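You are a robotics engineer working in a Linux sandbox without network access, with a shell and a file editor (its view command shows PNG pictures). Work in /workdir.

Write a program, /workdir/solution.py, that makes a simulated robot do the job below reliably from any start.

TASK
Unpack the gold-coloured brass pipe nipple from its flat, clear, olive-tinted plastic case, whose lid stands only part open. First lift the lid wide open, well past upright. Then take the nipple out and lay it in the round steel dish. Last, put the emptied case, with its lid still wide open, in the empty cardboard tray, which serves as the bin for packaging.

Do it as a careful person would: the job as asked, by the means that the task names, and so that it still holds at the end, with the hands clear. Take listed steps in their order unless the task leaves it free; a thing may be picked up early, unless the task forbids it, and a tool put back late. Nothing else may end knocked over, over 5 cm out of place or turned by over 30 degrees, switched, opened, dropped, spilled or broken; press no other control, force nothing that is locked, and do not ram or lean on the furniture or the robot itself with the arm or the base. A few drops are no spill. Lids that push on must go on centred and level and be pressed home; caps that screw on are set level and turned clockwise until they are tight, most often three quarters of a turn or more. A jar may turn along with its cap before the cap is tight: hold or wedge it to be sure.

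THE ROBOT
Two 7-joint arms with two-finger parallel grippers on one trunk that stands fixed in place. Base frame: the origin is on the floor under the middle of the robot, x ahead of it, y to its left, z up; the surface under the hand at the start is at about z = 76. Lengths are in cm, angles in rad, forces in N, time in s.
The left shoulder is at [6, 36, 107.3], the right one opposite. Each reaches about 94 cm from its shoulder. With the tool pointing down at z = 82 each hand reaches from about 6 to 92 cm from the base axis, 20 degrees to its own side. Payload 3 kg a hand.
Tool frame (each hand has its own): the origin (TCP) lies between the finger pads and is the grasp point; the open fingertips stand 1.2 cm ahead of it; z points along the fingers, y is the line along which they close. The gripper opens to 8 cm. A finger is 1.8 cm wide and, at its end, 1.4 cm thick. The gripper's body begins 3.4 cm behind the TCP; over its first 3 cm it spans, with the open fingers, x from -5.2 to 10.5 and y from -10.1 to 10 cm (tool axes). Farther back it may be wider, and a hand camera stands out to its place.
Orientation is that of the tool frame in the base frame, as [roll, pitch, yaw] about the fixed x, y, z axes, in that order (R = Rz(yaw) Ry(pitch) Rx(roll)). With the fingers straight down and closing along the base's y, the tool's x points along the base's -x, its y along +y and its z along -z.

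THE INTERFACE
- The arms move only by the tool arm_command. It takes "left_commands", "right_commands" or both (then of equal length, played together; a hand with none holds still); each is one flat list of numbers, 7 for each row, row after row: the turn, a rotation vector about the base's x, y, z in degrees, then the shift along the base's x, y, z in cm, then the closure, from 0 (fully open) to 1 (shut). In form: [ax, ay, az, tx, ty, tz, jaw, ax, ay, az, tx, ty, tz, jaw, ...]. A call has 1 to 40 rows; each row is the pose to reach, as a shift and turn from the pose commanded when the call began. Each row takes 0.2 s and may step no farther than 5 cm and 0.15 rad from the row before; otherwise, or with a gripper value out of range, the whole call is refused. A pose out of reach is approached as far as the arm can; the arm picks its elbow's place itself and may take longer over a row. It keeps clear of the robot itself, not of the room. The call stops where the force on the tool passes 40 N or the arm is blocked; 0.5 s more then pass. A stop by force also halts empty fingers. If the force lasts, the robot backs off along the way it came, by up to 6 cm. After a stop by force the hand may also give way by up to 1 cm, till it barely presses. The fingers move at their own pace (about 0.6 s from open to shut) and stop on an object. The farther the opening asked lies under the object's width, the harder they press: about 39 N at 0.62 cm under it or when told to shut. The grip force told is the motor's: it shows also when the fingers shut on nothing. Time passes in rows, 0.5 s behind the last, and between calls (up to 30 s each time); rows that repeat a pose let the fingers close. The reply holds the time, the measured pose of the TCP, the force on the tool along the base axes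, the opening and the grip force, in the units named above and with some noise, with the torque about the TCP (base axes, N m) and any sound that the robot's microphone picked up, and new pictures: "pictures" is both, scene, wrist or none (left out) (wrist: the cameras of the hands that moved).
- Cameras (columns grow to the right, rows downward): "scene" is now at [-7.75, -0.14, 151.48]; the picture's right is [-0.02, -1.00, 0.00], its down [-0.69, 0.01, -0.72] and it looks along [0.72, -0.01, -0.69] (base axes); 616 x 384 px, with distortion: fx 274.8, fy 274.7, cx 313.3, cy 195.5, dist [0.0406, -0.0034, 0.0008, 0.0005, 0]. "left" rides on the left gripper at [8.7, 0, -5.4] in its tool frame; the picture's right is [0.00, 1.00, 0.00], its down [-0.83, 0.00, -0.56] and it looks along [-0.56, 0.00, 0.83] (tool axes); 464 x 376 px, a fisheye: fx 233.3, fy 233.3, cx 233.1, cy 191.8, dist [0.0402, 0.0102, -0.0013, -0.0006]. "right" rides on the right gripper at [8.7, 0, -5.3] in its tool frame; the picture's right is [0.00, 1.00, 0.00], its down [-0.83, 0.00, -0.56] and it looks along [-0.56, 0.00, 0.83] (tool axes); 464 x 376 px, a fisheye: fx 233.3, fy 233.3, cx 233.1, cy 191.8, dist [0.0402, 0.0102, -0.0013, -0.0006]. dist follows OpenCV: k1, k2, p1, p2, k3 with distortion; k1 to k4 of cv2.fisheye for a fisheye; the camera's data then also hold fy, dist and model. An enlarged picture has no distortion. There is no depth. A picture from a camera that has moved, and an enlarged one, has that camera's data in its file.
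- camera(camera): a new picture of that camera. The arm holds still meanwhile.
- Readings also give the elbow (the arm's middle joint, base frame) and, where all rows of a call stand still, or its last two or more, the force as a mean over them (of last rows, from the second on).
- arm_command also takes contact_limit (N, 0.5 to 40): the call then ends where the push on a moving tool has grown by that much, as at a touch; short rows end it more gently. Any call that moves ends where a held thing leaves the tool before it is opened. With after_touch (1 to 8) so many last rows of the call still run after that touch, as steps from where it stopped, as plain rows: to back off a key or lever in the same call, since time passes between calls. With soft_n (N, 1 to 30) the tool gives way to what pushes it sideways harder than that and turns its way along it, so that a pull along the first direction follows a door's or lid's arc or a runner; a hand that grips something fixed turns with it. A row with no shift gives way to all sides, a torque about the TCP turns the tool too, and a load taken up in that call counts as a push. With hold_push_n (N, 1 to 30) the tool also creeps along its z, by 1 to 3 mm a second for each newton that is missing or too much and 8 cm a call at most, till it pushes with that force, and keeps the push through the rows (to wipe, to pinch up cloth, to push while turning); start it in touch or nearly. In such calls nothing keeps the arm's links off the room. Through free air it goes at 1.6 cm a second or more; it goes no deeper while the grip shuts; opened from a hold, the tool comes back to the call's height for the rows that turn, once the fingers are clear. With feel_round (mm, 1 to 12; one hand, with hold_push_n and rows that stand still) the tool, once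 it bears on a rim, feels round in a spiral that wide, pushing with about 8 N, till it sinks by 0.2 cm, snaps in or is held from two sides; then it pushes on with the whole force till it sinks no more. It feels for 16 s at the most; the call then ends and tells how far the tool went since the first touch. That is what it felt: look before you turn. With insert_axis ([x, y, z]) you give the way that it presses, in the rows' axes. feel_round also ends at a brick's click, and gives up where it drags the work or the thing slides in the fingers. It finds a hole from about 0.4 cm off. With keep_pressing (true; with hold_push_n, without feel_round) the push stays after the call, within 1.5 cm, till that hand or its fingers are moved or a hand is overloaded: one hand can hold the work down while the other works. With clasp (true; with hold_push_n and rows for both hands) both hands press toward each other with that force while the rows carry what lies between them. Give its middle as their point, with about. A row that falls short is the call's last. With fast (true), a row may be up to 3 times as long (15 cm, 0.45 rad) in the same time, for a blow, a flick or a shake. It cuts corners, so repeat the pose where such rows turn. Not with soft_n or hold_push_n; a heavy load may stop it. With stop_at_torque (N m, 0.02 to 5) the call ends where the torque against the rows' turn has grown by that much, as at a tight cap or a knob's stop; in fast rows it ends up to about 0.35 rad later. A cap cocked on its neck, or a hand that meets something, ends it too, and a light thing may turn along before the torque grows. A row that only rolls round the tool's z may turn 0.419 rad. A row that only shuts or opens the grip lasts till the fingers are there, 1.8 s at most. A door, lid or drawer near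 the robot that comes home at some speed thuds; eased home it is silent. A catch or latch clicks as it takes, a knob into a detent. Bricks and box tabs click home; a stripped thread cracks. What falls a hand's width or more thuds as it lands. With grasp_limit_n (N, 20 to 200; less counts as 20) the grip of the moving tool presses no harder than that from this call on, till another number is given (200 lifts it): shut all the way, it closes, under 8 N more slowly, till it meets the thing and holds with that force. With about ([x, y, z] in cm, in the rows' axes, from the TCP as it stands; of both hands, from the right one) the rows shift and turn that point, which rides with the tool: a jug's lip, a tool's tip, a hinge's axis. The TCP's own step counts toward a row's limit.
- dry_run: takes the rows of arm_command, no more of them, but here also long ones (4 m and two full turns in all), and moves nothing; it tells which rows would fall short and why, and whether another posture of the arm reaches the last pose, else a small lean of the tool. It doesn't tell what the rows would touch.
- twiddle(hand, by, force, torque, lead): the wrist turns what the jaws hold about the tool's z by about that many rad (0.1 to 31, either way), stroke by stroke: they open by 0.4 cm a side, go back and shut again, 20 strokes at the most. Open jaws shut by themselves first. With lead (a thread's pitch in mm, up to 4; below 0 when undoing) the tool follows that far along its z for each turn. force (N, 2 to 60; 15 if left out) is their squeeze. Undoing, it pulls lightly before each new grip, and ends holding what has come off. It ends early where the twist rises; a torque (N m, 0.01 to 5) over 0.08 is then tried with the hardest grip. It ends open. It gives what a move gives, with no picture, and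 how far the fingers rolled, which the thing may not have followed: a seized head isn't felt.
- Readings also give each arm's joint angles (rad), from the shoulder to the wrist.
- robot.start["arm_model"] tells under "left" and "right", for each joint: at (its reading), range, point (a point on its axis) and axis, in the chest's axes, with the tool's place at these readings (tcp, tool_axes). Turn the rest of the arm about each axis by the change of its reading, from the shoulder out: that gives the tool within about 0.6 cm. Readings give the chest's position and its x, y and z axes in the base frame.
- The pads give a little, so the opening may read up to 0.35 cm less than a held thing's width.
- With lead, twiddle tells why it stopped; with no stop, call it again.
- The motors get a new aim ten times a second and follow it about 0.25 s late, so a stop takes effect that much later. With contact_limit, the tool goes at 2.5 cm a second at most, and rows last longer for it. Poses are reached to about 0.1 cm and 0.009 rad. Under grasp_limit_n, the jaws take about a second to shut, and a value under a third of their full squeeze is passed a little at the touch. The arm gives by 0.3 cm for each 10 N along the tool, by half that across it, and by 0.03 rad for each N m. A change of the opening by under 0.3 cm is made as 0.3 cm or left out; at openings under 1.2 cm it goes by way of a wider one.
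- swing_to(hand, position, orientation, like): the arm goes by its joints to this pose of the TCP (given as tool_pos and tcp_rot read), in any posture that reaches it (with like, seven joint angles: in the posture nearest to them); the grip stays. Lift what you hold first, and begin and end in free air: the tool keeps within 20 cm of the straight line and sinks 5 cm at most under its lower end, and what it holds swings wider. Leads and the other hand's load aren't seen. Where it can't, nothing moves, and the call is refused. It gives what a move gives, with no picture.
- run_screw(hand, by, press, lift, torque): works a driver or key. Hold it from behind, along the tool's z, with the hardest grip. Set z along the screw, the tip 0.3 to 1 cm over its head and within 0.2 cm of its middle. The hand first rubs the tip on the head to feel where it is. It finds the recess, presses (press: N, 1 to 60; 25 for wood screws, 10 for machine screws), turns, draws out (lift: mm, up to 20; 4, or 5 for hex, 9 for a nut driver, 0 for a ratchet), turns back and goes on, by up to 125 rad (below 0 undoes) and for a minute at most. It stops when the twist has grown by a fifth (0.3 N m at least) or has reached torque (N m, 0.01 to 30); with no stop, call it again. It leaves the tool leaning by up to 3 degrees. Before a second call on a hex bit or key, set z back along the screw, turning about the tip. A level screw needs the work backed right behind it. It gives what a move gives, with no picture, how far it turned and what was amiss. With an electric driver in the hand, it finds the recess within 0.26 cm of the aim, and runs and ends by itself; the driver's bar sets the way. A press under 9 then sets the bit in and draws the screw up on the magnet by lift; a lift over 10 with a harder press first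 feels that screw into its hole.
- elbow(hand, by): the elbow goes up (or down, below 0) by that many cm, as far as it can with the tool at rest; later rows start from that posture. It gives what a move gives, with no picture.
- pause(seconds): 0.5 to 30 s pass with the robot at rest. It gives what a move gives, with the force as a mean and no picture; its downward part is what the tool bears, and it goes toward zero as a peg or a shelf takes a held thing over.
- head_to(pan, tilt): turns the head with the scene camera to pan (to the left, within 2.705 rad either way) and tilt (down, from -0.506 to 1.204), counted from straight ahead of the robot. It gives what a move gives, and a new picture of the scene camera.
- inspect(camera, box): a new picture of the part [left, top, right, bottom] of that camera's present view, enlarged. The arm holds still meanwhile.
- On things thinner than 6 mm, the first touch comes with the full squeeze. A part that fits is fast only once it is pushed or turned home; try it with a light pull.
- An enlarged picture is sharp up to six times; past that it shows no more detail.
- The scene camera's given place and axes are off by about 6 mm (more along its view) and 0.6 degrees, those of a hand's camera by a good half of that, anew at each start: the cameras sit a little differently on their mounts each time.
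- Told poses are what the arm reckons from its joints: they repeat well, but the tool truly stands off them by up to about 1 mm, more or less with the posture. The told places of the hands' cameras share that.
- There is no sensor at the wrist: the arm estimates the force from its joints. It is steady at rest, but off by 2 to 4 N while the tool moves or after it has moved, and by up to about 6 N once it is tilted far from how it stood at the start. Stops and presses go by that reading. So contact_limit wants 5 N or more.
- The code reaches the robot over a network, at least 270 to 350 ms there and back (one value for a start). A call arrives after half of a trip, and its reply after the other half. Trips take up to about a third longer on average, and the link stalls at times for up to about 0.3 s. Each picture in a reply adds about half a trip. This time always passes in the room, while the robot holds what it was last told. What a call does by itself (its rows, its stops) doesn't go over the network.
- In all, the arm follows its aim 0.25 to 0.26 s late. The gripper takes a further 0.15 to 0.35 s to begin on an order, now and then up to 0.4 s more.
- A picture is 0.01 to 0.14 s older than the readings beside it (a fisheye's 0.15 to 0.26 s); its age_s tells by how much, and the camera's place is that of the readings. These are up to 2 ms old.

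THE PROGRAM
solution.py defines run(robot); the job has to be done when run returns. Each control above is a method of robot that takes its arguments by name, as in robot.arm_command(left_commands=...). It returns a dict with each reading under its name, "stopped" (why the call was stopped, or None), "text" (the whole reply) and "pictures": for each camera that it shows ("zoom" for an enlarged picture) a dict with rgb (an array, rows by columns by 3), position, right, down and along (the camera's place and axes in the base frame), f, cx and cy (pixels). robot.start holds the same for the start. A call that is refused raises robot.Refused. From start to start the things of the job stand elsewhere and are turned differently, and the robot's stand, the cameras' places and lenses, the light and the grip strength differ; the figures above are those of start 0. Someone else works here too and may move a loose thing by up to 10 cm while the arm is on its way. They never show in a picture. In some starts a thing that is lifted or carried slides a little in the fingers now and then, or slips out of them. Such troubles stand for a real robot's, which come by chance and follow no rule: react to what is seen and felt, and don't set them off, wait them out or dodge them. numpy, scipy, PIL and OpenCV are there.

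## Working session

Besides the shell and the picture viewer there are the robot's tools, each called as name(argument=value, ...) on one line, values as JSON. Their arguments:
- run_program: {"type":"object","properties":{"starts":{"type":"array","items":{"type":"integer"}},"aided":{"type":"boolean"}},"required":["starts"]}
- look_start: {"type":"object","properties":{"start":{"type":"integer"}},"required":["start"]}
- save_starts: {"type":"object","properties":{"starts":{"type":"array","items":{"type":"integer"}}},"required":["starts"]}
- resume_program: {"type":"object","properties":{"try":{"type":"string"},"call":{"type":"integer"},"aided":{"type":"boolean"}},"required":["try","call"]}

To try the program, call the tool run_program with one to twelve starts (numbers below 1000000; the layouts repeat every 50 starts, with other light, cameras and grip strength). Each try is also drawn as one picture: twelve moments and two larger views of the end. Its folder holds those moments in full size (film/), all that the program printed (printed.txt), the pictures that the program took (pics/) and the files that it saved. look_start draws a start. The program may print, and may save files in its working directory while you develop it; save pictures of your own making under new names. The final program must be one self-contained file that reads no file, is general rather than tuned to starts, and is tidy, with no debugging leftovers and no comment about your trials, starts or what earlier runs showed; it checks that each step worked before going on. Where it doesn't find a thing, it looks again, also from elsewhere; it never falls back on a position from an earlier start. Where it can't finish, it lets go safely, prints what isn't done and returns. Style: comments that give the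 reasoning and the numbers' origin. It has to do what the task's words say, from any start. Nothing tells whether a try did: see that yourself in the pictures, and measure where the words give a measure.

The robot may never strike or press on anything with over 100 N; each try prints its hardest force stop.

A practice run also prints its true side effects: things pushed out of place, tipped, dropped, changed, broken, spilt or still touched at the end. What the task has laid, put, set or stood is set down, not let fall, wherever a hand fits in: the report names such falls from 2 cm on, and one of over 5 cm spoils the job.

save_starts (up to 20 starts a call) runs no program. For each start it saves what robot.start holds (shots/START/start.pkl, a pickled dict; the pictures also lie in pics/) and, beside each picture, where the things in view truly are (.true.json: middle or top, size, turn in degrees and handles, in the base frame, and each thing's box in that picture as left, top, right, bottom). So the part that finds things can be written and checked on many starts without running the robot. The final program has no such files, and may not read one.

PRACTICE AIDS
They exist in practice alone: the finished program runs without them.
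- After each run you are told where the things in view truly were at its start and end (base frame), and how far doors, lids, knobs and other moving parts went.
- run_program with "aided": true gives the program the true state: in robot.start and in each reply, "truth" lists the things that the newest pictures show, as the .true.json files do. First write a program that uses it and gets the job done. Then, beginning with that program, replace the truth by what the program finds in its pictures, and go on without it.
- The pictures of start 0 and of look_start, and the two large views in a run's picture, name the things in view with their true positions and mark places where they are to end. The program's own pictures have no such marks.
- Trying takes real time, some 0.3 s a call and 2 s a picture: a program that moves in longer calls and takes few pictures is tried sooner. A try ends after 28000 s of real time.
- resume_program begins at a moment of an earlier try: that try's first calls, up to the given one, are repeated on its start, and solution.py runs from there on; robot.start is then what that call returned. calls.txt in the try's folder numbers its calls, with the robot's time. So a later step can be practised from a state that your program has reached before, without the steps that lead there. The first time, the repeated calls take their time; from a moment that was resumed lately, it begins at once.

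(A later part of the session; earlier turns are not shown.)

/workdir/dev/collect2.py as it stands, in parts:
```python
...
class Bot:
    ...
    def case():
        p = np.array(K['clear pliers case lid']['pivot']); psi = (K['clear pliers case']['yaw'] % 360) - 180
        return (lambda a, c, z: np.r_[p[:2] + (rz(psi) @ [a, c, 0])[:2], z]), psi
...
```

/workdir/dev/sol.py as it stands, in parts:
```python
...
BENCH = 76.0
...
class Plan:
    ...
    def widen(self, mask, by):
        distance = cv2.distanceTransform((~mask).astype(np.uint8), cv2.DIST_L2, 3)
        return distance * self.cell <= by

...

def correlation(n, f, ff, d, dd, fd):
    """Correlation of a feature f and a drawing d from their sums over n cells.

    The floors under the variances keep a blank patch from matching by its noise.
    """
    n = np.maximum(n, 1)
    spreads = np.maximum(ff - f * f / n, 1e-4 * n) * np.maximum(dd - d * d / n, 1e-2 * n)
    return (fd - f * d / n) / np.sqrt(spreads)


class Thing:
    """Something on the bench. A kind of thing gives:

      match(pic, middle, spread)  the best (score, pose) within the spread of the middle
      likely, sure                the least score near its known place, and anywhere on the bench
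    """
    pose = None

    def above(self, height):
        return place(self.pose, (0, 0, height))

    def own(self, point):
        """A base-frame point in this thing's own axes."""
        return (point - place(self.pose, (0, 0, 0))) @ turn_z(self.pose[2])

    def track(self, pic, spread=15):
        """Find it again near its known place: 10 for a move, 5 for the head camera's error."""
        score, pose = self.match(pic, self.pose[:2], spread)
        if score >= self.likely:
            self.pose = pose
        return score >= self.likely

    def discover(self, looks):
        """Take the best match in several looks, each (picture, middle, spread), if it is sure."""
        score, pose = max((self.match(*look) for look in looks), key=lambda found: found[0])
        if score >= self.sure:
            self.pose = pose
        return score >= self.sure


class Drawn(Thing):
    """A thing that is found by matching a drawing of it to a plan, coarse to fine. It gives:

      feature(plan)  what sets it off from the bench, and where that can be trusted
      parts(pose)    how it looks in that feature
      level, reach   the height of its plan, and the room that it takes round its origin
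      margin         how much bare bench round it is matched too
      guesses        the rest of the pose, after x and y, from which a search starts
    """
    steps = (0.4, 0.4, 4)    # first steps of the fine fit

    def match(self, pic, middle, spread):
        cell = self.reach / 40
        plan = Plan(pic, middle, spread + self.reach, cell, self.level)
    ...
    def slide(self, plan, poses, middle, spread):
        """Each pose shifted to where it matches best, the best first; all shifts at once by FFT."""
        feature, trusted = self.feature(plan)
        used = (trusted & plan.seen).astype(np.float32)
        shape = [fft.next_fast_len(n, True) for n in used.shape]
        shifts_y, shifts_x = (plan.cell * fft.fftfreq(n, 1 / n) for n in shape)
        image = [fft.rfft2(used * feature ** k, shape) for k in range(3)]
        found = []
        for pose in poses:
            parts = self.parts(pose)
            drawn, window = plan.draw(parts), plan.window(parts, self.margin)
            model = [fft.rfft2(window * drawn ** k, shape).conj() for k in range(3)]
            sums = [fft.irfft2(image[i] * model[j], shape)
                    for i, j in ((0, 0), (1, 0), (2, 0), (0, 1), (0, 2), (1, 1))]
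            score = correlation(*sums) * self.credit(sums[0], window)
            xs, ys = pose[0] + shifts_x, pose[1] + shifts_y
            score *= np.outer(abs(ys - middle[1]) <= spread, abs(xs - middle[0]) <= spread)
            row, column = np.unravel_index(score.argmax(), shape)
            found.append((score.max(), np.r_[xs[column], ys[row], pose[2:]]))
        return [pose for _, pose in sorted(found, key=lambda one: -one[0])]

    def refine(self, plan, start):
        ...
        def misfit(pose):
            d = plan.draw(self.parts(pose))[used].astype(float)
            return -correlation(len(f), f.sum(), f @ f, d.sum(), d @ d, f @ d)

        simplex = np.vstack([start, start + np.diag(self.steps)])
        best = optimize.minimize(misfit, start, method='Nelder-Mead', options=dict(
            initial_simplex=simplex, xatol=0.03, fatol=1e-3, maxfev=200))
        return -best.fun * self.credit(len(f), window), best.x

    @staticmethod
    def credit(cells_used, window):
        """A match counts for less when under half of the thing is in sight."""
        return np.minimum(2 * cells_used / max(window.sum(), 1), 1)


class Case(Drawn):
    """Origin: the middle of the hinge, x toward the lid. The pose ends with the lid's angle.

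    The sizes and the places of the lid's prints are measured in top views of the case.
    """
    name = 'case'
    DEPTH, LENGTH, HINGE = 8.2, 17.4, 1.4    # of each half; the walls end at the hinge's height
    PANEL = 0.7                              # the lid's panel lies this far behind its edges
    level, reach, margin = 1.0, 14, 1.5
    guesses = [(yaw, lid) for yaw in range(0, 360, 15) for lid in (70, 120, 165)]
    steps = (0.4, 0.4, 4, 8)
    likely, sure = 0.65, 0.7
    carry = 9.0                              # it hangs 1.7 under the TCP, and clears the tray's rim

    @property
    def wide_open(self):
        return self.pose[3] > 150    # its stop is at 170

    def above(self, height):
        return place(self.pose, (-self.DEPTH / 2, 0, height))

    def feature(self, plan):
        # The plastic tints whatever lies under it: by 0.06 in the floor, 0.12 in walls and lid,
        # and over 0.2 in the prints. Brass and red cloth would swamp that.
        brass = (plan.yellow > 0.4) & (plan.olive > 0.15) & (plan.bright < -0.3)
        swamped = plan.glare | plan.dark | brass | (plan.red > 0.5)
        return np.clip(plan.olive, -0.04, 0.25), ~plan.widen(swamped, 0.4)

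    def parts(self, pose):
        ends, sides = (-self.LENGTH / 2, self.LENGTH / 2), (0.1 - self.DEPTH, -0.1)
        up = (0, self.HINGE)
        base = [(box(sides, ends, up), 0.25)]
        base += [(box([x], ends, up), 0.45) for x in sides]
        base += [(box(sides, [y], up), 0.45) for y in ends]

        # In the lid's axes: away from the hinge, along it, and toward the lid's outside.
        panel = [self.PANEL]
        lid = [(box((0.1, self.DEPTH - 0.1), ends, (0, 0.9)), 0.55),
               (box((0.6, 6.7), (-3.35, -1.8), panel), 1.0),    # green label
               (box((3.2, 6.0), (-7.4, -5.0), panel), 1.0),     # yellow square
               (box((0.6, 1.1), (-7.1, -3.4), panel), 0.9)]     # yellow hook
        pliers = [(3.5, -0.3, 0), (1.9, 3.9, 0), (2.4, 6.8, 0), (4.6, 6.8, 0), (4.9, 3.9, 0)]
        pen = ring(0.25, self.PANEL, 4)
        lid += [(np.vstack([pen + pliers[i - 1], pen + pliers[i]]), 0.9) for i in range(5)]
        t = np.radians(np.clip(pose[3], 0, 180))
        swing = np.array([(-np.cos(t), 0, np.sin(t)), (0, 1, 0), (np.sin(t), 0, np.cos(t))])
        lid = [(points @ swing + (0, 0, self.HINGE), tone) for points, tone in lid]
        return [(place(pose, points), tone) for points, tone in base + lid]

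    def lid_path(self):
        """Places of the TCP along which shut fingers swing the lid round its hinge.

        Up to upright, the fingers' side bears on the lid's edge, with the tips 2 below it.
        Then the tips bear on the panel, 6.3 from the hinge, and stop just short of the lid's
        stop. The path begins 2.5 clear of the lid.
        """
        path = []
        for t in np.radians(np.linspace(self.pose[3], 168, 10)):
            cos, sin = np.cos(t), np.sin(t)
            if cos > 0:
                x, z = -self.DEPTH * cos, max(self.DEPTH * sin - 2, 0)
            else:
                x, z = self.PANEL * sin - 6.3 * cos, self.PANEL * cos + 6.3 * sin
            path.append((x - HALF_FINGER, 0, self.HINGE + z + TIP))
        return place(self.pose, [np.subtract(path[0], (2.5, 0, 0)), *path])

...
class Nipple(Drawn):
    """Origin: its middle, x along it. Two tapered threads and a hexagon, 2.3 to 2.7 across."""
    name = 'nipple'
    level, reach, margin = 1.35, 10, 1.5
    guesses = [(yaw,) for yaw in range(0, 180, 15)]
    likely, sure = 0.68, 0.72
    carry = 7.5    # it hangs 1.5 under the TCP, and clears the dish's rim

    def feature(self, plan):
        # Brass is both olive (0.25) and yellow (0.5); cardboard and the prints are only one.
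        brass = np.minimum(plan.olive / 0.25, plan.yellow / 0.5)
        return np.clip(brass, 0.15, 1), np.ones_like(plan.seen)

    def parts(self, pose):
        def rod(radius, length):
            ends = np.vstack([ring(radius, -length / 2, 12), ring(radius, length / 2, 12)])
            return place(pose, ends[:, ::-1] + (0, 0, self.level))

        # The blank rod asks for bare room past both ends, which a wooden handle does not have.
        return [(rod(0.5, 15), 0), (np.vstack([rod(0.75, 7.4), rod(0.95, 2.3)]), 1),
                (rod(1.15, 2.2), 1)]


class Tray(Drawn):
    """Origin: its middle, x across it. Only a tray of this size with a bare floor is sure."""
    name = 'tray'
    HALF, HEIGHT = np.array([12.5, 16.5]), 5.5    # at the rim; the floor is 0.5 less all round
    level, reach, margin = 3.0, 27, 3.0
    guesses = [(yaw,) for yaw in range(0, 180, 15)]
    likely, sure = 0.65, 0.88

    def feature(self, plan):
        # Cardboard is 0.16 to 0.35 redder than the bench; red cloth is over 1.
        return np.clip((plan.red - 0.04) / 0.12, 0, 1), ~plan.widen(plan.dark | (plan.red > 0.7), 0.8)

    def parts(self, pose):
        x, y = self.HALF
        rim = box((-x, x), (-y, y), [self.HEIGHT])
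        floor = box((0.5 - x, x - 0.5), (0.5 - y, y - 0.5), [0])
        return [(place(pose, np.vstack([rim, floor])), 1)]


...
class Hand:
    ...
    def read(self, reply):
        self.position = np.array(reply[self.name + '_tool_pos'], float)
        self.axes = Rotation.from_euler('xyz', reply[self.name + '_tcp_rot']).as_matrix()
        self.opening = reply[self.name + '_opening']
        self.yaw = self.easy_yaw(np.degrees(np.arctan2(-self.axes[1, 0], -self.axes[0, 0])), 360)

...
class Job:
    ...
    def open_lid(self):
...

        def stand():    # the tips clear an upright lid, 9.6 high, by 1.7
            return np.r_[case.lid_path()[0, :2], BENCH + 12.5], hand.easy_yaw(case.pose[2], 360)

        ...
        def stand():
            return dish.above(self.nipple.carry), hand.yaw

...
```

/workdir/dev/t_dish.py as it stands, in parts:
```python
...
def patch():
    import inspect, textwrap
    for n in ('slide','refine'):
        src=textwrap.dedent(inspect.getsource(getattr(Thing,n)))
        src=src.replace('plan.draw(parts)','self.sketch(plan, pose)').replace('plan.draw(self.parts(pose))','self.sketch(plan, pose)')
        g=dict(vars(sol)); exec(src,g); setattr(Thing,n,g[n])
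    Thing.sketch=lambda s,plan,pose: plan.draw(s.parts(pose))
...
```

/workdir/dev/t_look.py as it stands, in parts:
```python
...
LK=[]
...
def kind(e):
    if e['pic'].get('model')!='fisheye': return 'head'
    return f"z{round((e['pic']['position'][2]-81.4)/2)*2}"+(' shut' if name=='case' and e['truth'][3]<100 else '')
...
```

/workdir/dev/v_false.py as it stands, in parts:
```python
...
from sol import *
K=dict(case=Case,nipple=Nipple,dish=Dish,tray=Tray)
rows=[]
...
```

View /workdir/dev/out.png

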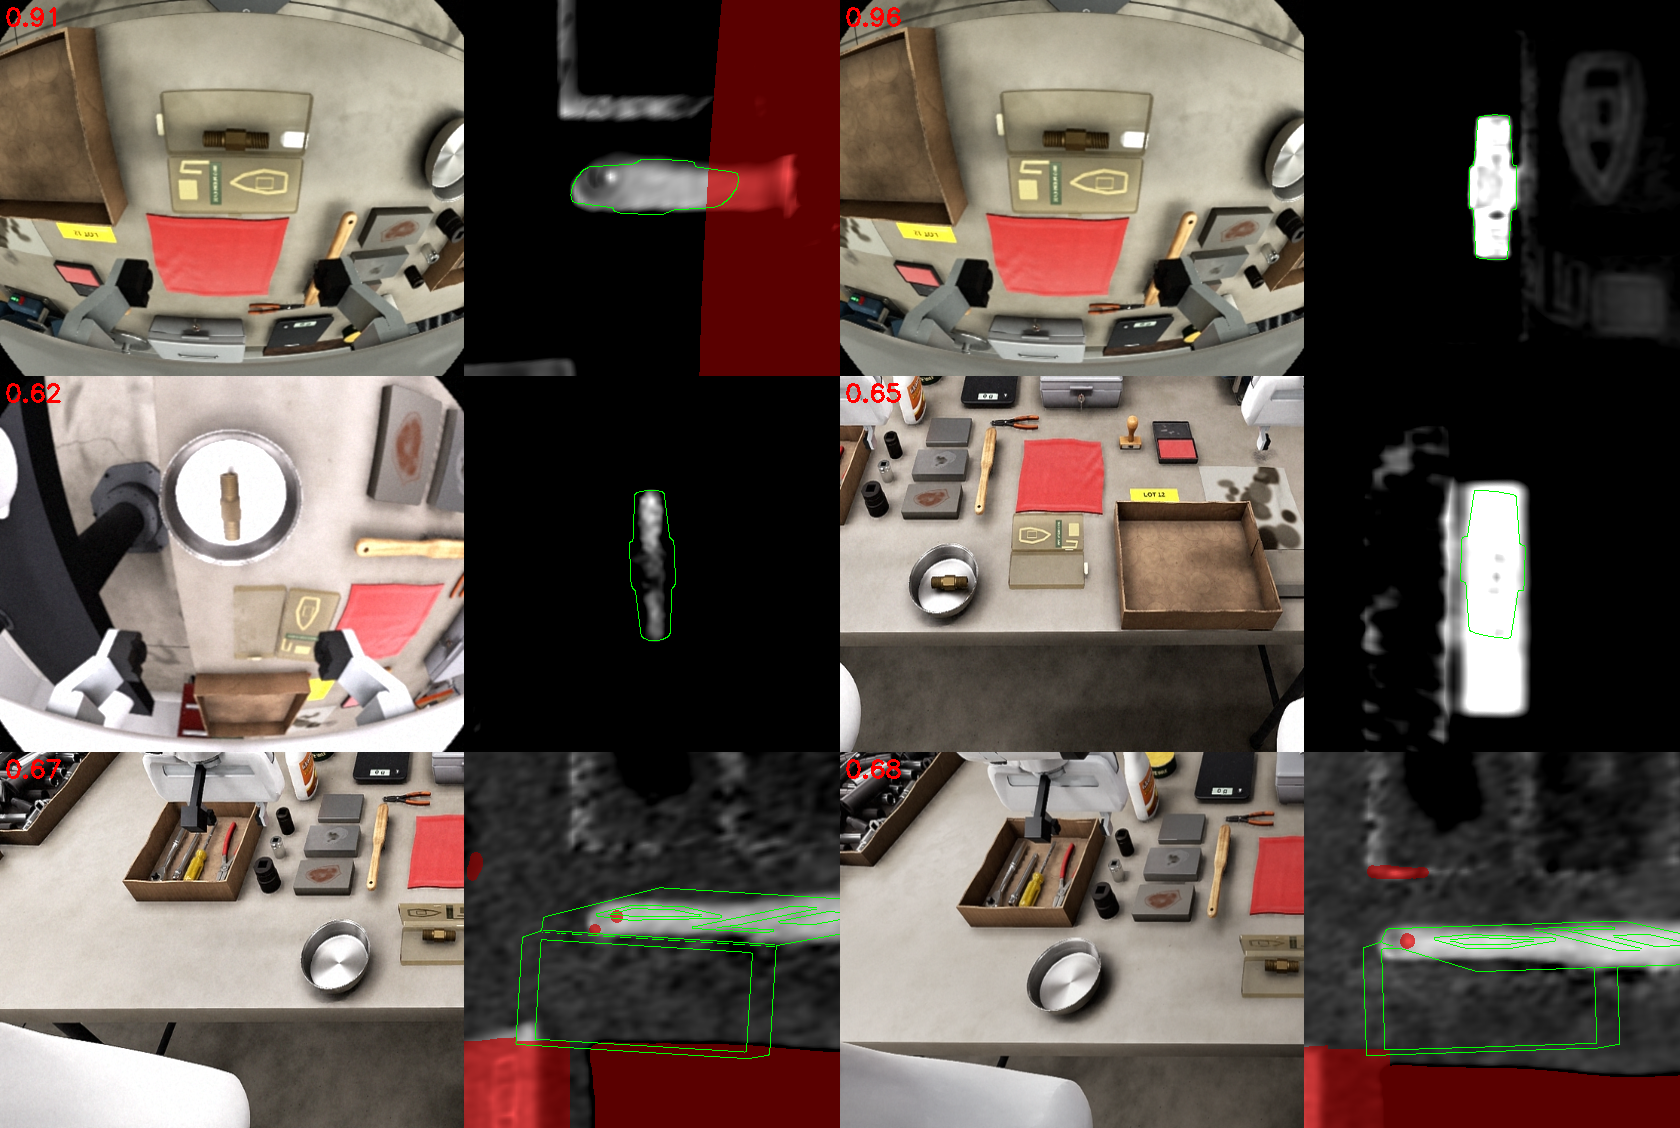

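```bash
cd /workdir && cat > dev/alt.py <<'EOF'
from sol import *
class N1(Nipple):
    def feature(self, plan):
        brass = np.min([plan.olive / 0.25, plan.yellow / 0.5, -plan.bright/0.5],0)
        return np.clip(brass, 0.15, 1), np.ones_like(plan.seen)
class N2(Nipple):
    def feature(self, plan):
        brass = np.min([(plan.olive+0.06) / 0.25, plan.yellow / 0.5, -plan.bright/0.5],0)
        return np.clip(brass, 0.2, 1), np.ones_like(plan.seen)
class N3(Nipple):
    def feature(self, plan):
        brass = np.min([(plan.olive+0.06) / 0.25, (plan.yellow-0.1) / 0.4, -plan.bright/0.5],0)
        return np.clip(brass, 0.15, 1), np.ones_like(plan.seen)
EOF
export OMP_NUM_THREADS=1; for n in N1 N2 N3; do echo $n; python dev/t_look.py nipple '01*' alt:$n; done; time python dev/t_look.py case '01*'
```

```text
N1
head      true n2 min [0.86 0.87] (011_start17:nipple:8) med 0.87 err mean [ 2.08  1.95 -3.23] sd [0.   0.03 0.55]
          false max [0.33 0.41 0.92] at [48. 29. 93.] (011_start17:nipple:7)
z22       true n24 min [0.45 0.62 0.63] (011_start17:nipple:3) med 0.88 err mean [ 0.45 -0.62 -3.01] sd [ 2.42  2.22 11.18]
          false max [0.59 0.6  0.61] at [59.  1. 91.] (011_start21:nipple:0)
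z8        true n11 min [0.83 0.86 0.91] (011_start24:nipple:1) med 0.93 err mean [-0.    0.23 -0.28] sd [0.09 0.09 0.46]
          false max [0.02 0.49 0.5 ] at [41. 10. 89.] (011_start24:nipple:1)
N2
head      true n2 min [0.82 0.83] (011_start17:nipple:8) med 0.83 err mean [ 2.1   1.95 -3.32] sd [0.   0.01 0.44]
          false max [0.43 0.58 0.6 ] at [ 72.  60. 187.] (011_start17:nipple:7)
z22       true n24 min [0.8  0.81 0.81] (011_start17:nipple:6) med 0.91 err mean [ 0.42  0.33 -0.47] sd [2.32 2.24 0.99]
          false max [0.72 0.74 0.84] at [62. 50. 87.] (011_start18:nipple:2)
z8        true n11 min [0.81 0.85 0.9 ] (011_start24:nipple:1) med 0.93 err mean [-0.    0.24 -0.45] sd [0.1  0.1  0.43]
          false max [0.42 0.42 0.44] at [41. 10. 87.] (011_start24:nipple:1)
N3
head      true n2 min [0.83 0.85] (011_start17:nipple:8) med 0.84 err mean [ 2.09  1.95 -3.21] sd [0.01 0.02 0.24]
          false max [0.39 0.56 0.65] at [ 72.  60. 183.] (011_start17:nipple:7)
z22       true n24 min [0.74 0.78 0.79] (011_start25:nipple:2) med 0.91 err mean [ 0.96  0.79 -0.29] sd [3.41 3.06 1.24]
          false max [0.66 0.74 0.84] at [62. 50. 87.] (011_start18:nipple:2)
z8        true n11 min [0.82 0.86 0.91] (011_start24:nipple:1) med 0.94 err mean [-0.    0.23 -0.36] sd [0.09 0.09 0.41]
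          false max [0.   0.   0.32] at [47.  9. 86.] (011_start23:nipple:1)
head      true n11 min [0.85 0.86 0.86] (010_start15:case:1) med 0.87 err mean [ 0.2   0.23  0.7  -2.72] sd [0.76 0.86 0.52 0.62]
          false max [0.72 0.73 0.73] at [72. 12. 92. 66.] (011_start18:case:1)
z12 shut  true n11 min [0.72 0.73 0.74] (011_start25:case:4) med 0.76 err mean [ 0.18 -0.17  0.95  0.65] sd [0.12 0.1  0.29 0.86]
          false max [0.55 0.61 0.64] at [ 35.  -1. 181. 111.] (010_start15:case:4)
z14       true n10 min [0.89 0.9  0.9 ] (010_start15:case:8) med 0.90 err mean [ 0.31 -0.07  1.13  7.77] sd [0.09 0.07 0.42 2.84]
          false max [0.58 0.58 0.6 ] at [ 43.   2. 171. 144.] (011_start19:case:8)
z22       true n31 min [0.83 0.83 0.83] (011_start20:case:9) med 0.91 err mean [ 0.18 -0.19  0.43  6.62] sd [0.14 0.15 0.42 4.99]
          false max [0.69 0.7  0.7 ] at [ 73. -27. 322. 196.] (011_start19:case:7)
z22 shut  true n11 min [0.81 0.82 0.82] (011_start22:case:3) med 0.85 err mean [ 0.26 -0.21  0.64 -2.49] sd [0.16 0.13 0.3  0.66]
          false max [0.59 0.63 0.68] at [ 62. -26. 378. 224.] (011_start24:case:3)
z8        true n11 min [0.83 0.87 0.88] (011_start24:case:6) med 0.89 err mean [ 0.26 -0.07  0.63  4.04] sd [0.12 0.18 0.24 2.98]
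          false max [0.24 0.27 0.31] at [ 41.   9. 200. 120.] (011_start23:case:6)
real	1m22.269s
user	2m31.160s
sys	0m0.794s
```

```bash
cd /workdir && cat >> dev/t_look.py <<'EOF'
    for i,r in enumerate(R):
        if r[0] and kind(LK[i][1])!='head' and np.hypot(*r[0][1:3])>1.5: print('  off',LK[i][0],np.round(r[0],2))
EOF
export OMP_NUM_THREADS=1; python dev/t_look.py nipple '01*' alt:N2 | grep off; sed -i 's/^K=dict(case=Case,nipple=Nipple,dish=Dish,tray=Tray)$/import alt, os\nK=dict(case=getattr(alt,os.environ.get("C","Case")),nipple=getattr(alt,os.environ.get("N","Nipple")),dish=Dish,tray=Tray)/' dev/v_false.py; N=N2 python dev/v_false.py 011_start18:nipple:2:f 011_start17:nipple:2:t 011_start19:case:7:f 011_start25:case:4:t
```

```text
  off 011_start18:nipple:2 [ 0.84 11.54 11.05 -2.97]
011_start18:nipple:2:f 0.84 [62.1 50.2 86.8] gain [0.187 0.22 ] core olive/yellow/red/bright [0.04, 0.51, 0.25, -0.72]
011_start17:nipple:2:t 0.8 [45.5 26.2 92.7] gain [0.21 0.2 ] core olive/yellow/red/bright [0.05, 0.28, 0.16, -0.41]
011_start19:case:7:f 0.7 [ 72.7 -27.5 322.1 196. ] gain [ 0.275 -0.029] core olive/yellow/red/bright [0.85, 0.41, -0.04, 0.35]
011_start25:case:4:t 0.74 [59.1 -5.1  0.8 71.9] gain [ 0.193 -0.006] core olive/yellow/red/bright [0.19, 0.2, 0.06, -0.89]
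```

View /workdir/dev/out.png

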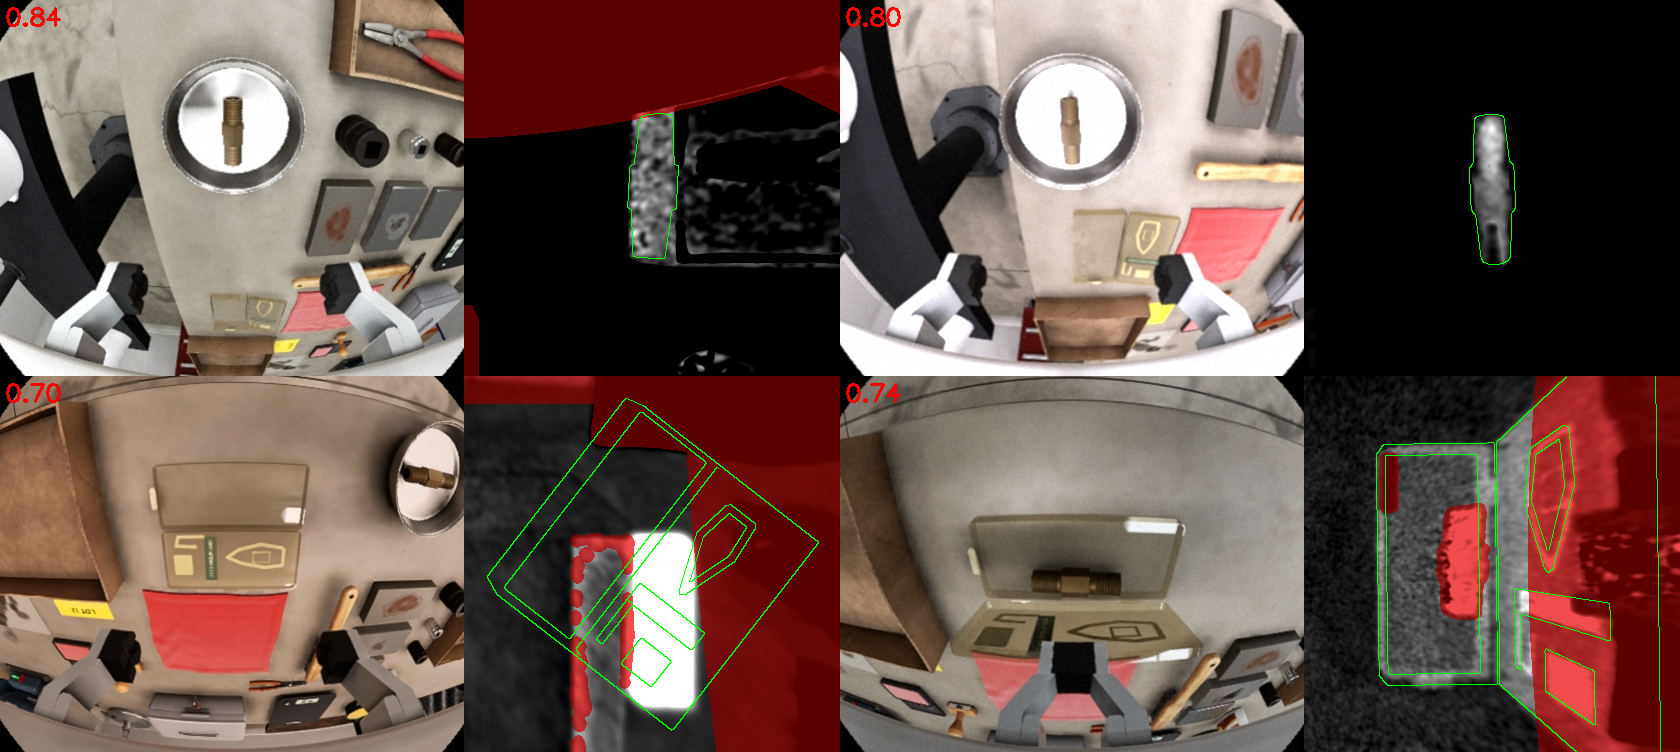

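```bash
cd /workdir && python - <<'EOF'
s=open('dev/sol.py').read()
def rep(a,b,n=1):
    global s
    assert s.count(a)==n,(a,s.count(a))
    s=s.replace(a,b)
a=s.index("def correlation("); b=s.index("class Thing:")
s=s[:a]+s[b:]
rep("score = correlation(*sums) * self.credit","score = self.correlation(*sums) * self.credit")
rep("return -correlation(len(f)","return -self.correlation(len(f)")
rep('''    @staticmethod
    def credit(''','''    def correlation(self, n, f, ff, d, dd, fd):
        """Of a feature f and a drawing d, from their sums over n cells; less for a faint patch."""
        n = np.maximum(n, 1)
        variances = np.maximum(ff - f * f / n, self.faint ** 2 * n) * np.maximum(dd - d * d / n, n / 100)
        return (fd - f * d / n) / np.sqrt(variances)

    @staticmethod
    def credit(''')
rep("""      level, reach   the height""","""      faint          a standard deviation of the feature that the real thing exceeds
      level, reach   the height""")
rep("level, reach, margin = 1.0, 14, 1.5","faint, level, reach, margin = 0.01, 1.0, 14, 1.5")
rep("level, reach, margin = 1.35, 10, 1.5","faint, level, reach, margin = 0.01, 1.35, 10, 1.5")
rep("level, reach, margin = 3.0, 27, 3.0","faint, level, reach, margin = 0.01, 3.0, 27, 3.0")
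open('dev/sol.py','w').write(s)
EOF
cat >> dev/alt.py <<'EOF'
class N4(Nipple):
    faint=0.15
    def feature(self, plan):
        brass = np.min([plan.olive / 0.25, plan.yellow / 0.5, (0.1-plan.bright)/0.4],0)
        return np.clip(brass, 0.15, 1), np.ones_like(plan.seen)
class N5(N4):
    faint=0.2
class C1(Case):
    faint=0.03
    def feature(self, plan):
        brass = (plan.yellow > 0.4) & (plan.olive > 0.15) & (plan.bright < -0.3)
        swamped = plan.glare | plan.dark | brass | (plan.red > 0.5) | (plan.olive>0.6) | ((plan.bright>0.2)&(plan.yellow>0.3))
        return np.clip(plan.olive, -0.04, 0.25), ~plan.widen(swamped, 0.4)
    def parts(self,pose):
        return Case.parts(self,np.r_[pose[:3],min(pose[3],170)])
EOF
export OMP_NUM_THREADS=1; for n in N4 N5; do echo $n; python dev/t_look.py nipple '01*' alt:$n; done; python dev/t_look.py case '01*' alt:C1
```

```text
N4
head      true n2 min [0.93 0.94] (011_start17:nipple:8) med 0.93 err mean [ 2.08  1.95 -3.39] sd [0.   0.03 0.53]
          false max [0.22 0.33 0.69] at [72. 71.  9.] (011_start17:nipple:7)
z22       true n24 min [0.2  0.25 0.27] (011_start17:nipple:5) med 0.88 err mean [ 1.73 -2.65  5.19] sd [ 4.06  5.59 22.49]
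          false max [0.64 0.65 0.65] at [68. 69.  0.] (011_start23:nipple:2)
z8        true n11 min [0.88 0.91 0.94] (011_start24:nipple:1) med 0.94 err mean [-0.    0.22 -0.32] sd [0.09 0.08 0.49]
          false max [0.19 0.21 0.21] at [42.  5. 89.] (011_start16:nipple:1)
  off 011_start17:nipple:2 [  0.27  12.27 -13.85  79.05]
  off 011_start17:nipple:3 [  0.29   9.04 -16.26 -13.4 ]
  off 011_start17:nipple:5 [  0.2   12.33 -13.83  78.78]
  off 011_start17:nipple:6 [  0.25   9.06 -16.4  -11.62]
N5
head      true n2 min [0.93 0.94] (011_start17:nipple:8) med 0.93 err mean [ 2.08  1.95 -3.39] sd [0.   0.03 0.53]
          false max [0.17 0.27 0.69] at [72. 71.  9.] (011_start17:nipple:7)
z22       true n24 min [0.15 0.19 0.2 ] (011_start17:nipple:5) med 0.88 err mean [ 1.73 -2.65  5.19] sd [ 4.06  5.59 22.49]
          false max [0.55 0.61 0.65] at [68. 69.  0.] (011_start23:nipple:2)
z8        true n11 min [0.88 0.91 0.94] (011_start24:nipple:1) med 0.94 err mean [-0.    0.22 -0.32] sd [0.09 0.08 0.49]
          false max [0.14 0.16 0.16] at [42.  5. 89.] (011_start16:nipple:1)
  off 011_start17:nipple:2 [  0.2   12.27 -13.85  79.05]
  off 011_start17:nipple:3 [  0.22   9.04 -16.26 -13.4 ]
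  off 011_start17:nipple:5 [  0.15  12.33 -13.83  78.78]
  off 011_start17:nipple:6 [  0.19   9.06 -16.4  -11.62]
head      true n11 min [0.85 0.86 0.86] (010_start15:case:1) med 0.87 err mean [ 0.2   0.22  0.71 -2.73] sd [0.76 0.86 0.43 0.66]
          false max [0.61 0.64 0.68] at [ 68. -34. 181. 132.] (011_start19:case:2)
z12 shut  true n11 min [0.73 0.74 0.74] (010_start15:case:4) med 0.76 err mean [ 0.17 -0.17  0.97 12.08] sd [ 0.12  0.1   0.27 36.13]
          false max [0.33 0.39 0.52] at [ 44.  -9. 284. 171.] (011_start23:case:4)
z14       true n10 min [0.87 0.88 0.88] (010_start15:case:8) med 0.89 err mean [ 0.04 -0.22  0.67 19.87] sd [ 0.09  0.06  0.31 13.09]
          false max [0.22 0.24 0.3 ] at [ 30.  -1.  15. 218.] (011_start16:case:8)
z22       true n31 min [0.83 0.84 0.84] (011_start20:case:9) med 0.90 err mean [-0.04 -0.13  0.31 11.77] sd [0.1  0.12 0.46 6.49]
          false max [0.59 0.61 0.68] at [ 76.  17. 261. 114.] (011_start20:case:7)
z22 shut  true n11 min [0.81 0.82 0.82] (011_start22:case:3) med 0.85 err mean [ 0.26 -0.21  0.64 -2.49] sd [0.16 0.13 0.3  0.66]
          false max [0.61 0.64 0.7 ] at [ 69.  23. 270. 109.] (011_start17:case:3)
z8        true n11 min [0.83 0.86 0.87] (011_start24:case:6) med 0.88 err mean [ 0.22  0.03  1.06 12.9 ] sd [0.1  0.15 0.29 9.51]
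          false max [0.08 0.1  0.1 ] at [ 41.   9. 200. 123.] (011_start23:case:6)
```

```bash
cd /workdir && python - <<'EOF'
s=open('dev/sol.py').read()
def rep(a,b,n=1):
    global s
    assert s.count(a)==n,(a,s.count(a))
    s=s.replace(a,b)
rep("faint, level, reach, margin = 0.01, 1.0, 14, 1.5","faint, level, reach, margin = 0.03, 1.0, 14, 1.5")
rep("faint, level, reach, margin = 0.01, 1.35, 10, 1.5","faint, level, reach, margin = 0.2, 1.35, 10, 1.5")
rep("faint, level, reach, margin = 0.01, 3.0, 27, 3.0","faint, level, reach, margin = 0.2, 3.0, 27, 3.0")
rep("""        # and over 0.2 in the prints. Brass and red cloth would swamp that.
        brass = (plan.yellow > 0.4) & (plan.olive > 0.15) & (plan.bright < -0.3)
        swamped = plan.glare | plan.dark | brass | (plan.red > 0.5)
""","""        # and over 0.2 in the prints. Brass, pale wood, yellow paper and red cloth would swamp that.
        brass = (plan.yellow > 0.4) & (plan.olive > 0.15) & (plan.bright < -0.3)
        wood = (plan.yellow > 0.3) & (plan.bright > 0.2)
        swamped = plan.glare | plan.dark | brass | wood | (plan.olive > 0.6) | (plan.red > 0.5)
""")
rep("t = np.radians(np.clip(pose[3], 0, 180))","t = np.radians(np.clip(pose[3], 0, self.STOP))")
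rep("""    PANEL = 0.7                              # the lid's panel lies this far behind its edges
""","""    PANEL = 0.7                              # the lid's panel lies this far behind its edges
    STOP = 170                               # the lid opens no farther
""")
rep("return self.pose[3] > 150    # its stop is at 170","return self.pose[3] > self.STOP - 20")
rep("np.linspace(self.pose[3], 168, 10)","np.linspace(self.pose[3], self.STOP - 2, 10)")
rep("""        # Brass is both olive (0.25) and yellow (0.5); cardboard and the prints are only one.
        brass = np.minimum(plan.olive / 0.25, plan.yellow / 0.5)
""","""        # Brass is olive (0.25), yellow (0.5) and dark; cardboard, wood and prints lack one of these.
        brass = np.min([plan.olive / 0.25, plan.yellow / 0.5, (0.1 - plan.bright) / 0.4], axis=0)
""")
rep("likely, sure = 0.68, 0.72","likely, sure = 0.7, 0.78")
rep("likely, sure = 0.65, 0.7\n","likely, sure = 0.68, 0.74\n")
rep("""        def stand():    # the tips clear an upright lid, 9.6 high, by 1.7
            return np.r_[case.lid_path()[0, :2], BENCH + 12.5], hand""","""        def stand():    # high enough for the camera to see the whole of an upright lid
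            return np.r_[case.lid_path()[0, :2], BENCH + 15], hand""")
open('dev/sol.py','w').write(s)
EOF
cat dev/sol.py dev/debug_tail.py > solution.py; python -c "import solution"; awk 'length>100' dev/sol.py
```

```text
            fill_hull(canvas, (self.eye[:2] + rays[:, :2] * stretch - self.corner) / self.cell, tone)
        variances = np.maximum(ff - f * f / n, self.faint ** 2 * n) * np.maximum(dd - d * d / n, n / 100)
        # Brass is olive (0.25), yellow (0.5) and dark; cardboard, wood and prints lack one of these.
        return np.clip((plan.red - 0.04) / 0.12, 0, 1), ~plan.widen(plan.dark | (plan.red > 0.7), 0.8)
            edge = plan.seen * abs(slope) ** 2 / (abs(slope) ** 2 + 0.2 ** 2)    # grain is under 0.2
            # Together these multiples of the angle pass edges within 15 degrees, dark side in or out.
        self.move((np.r_[self.position[:2], max(BENCH + height, self.position[2])], self.yaw), step=2.0)
        hand.rise_to(floor + 0.35)    # so that the gripper's body will stay just over the tray's rim
```

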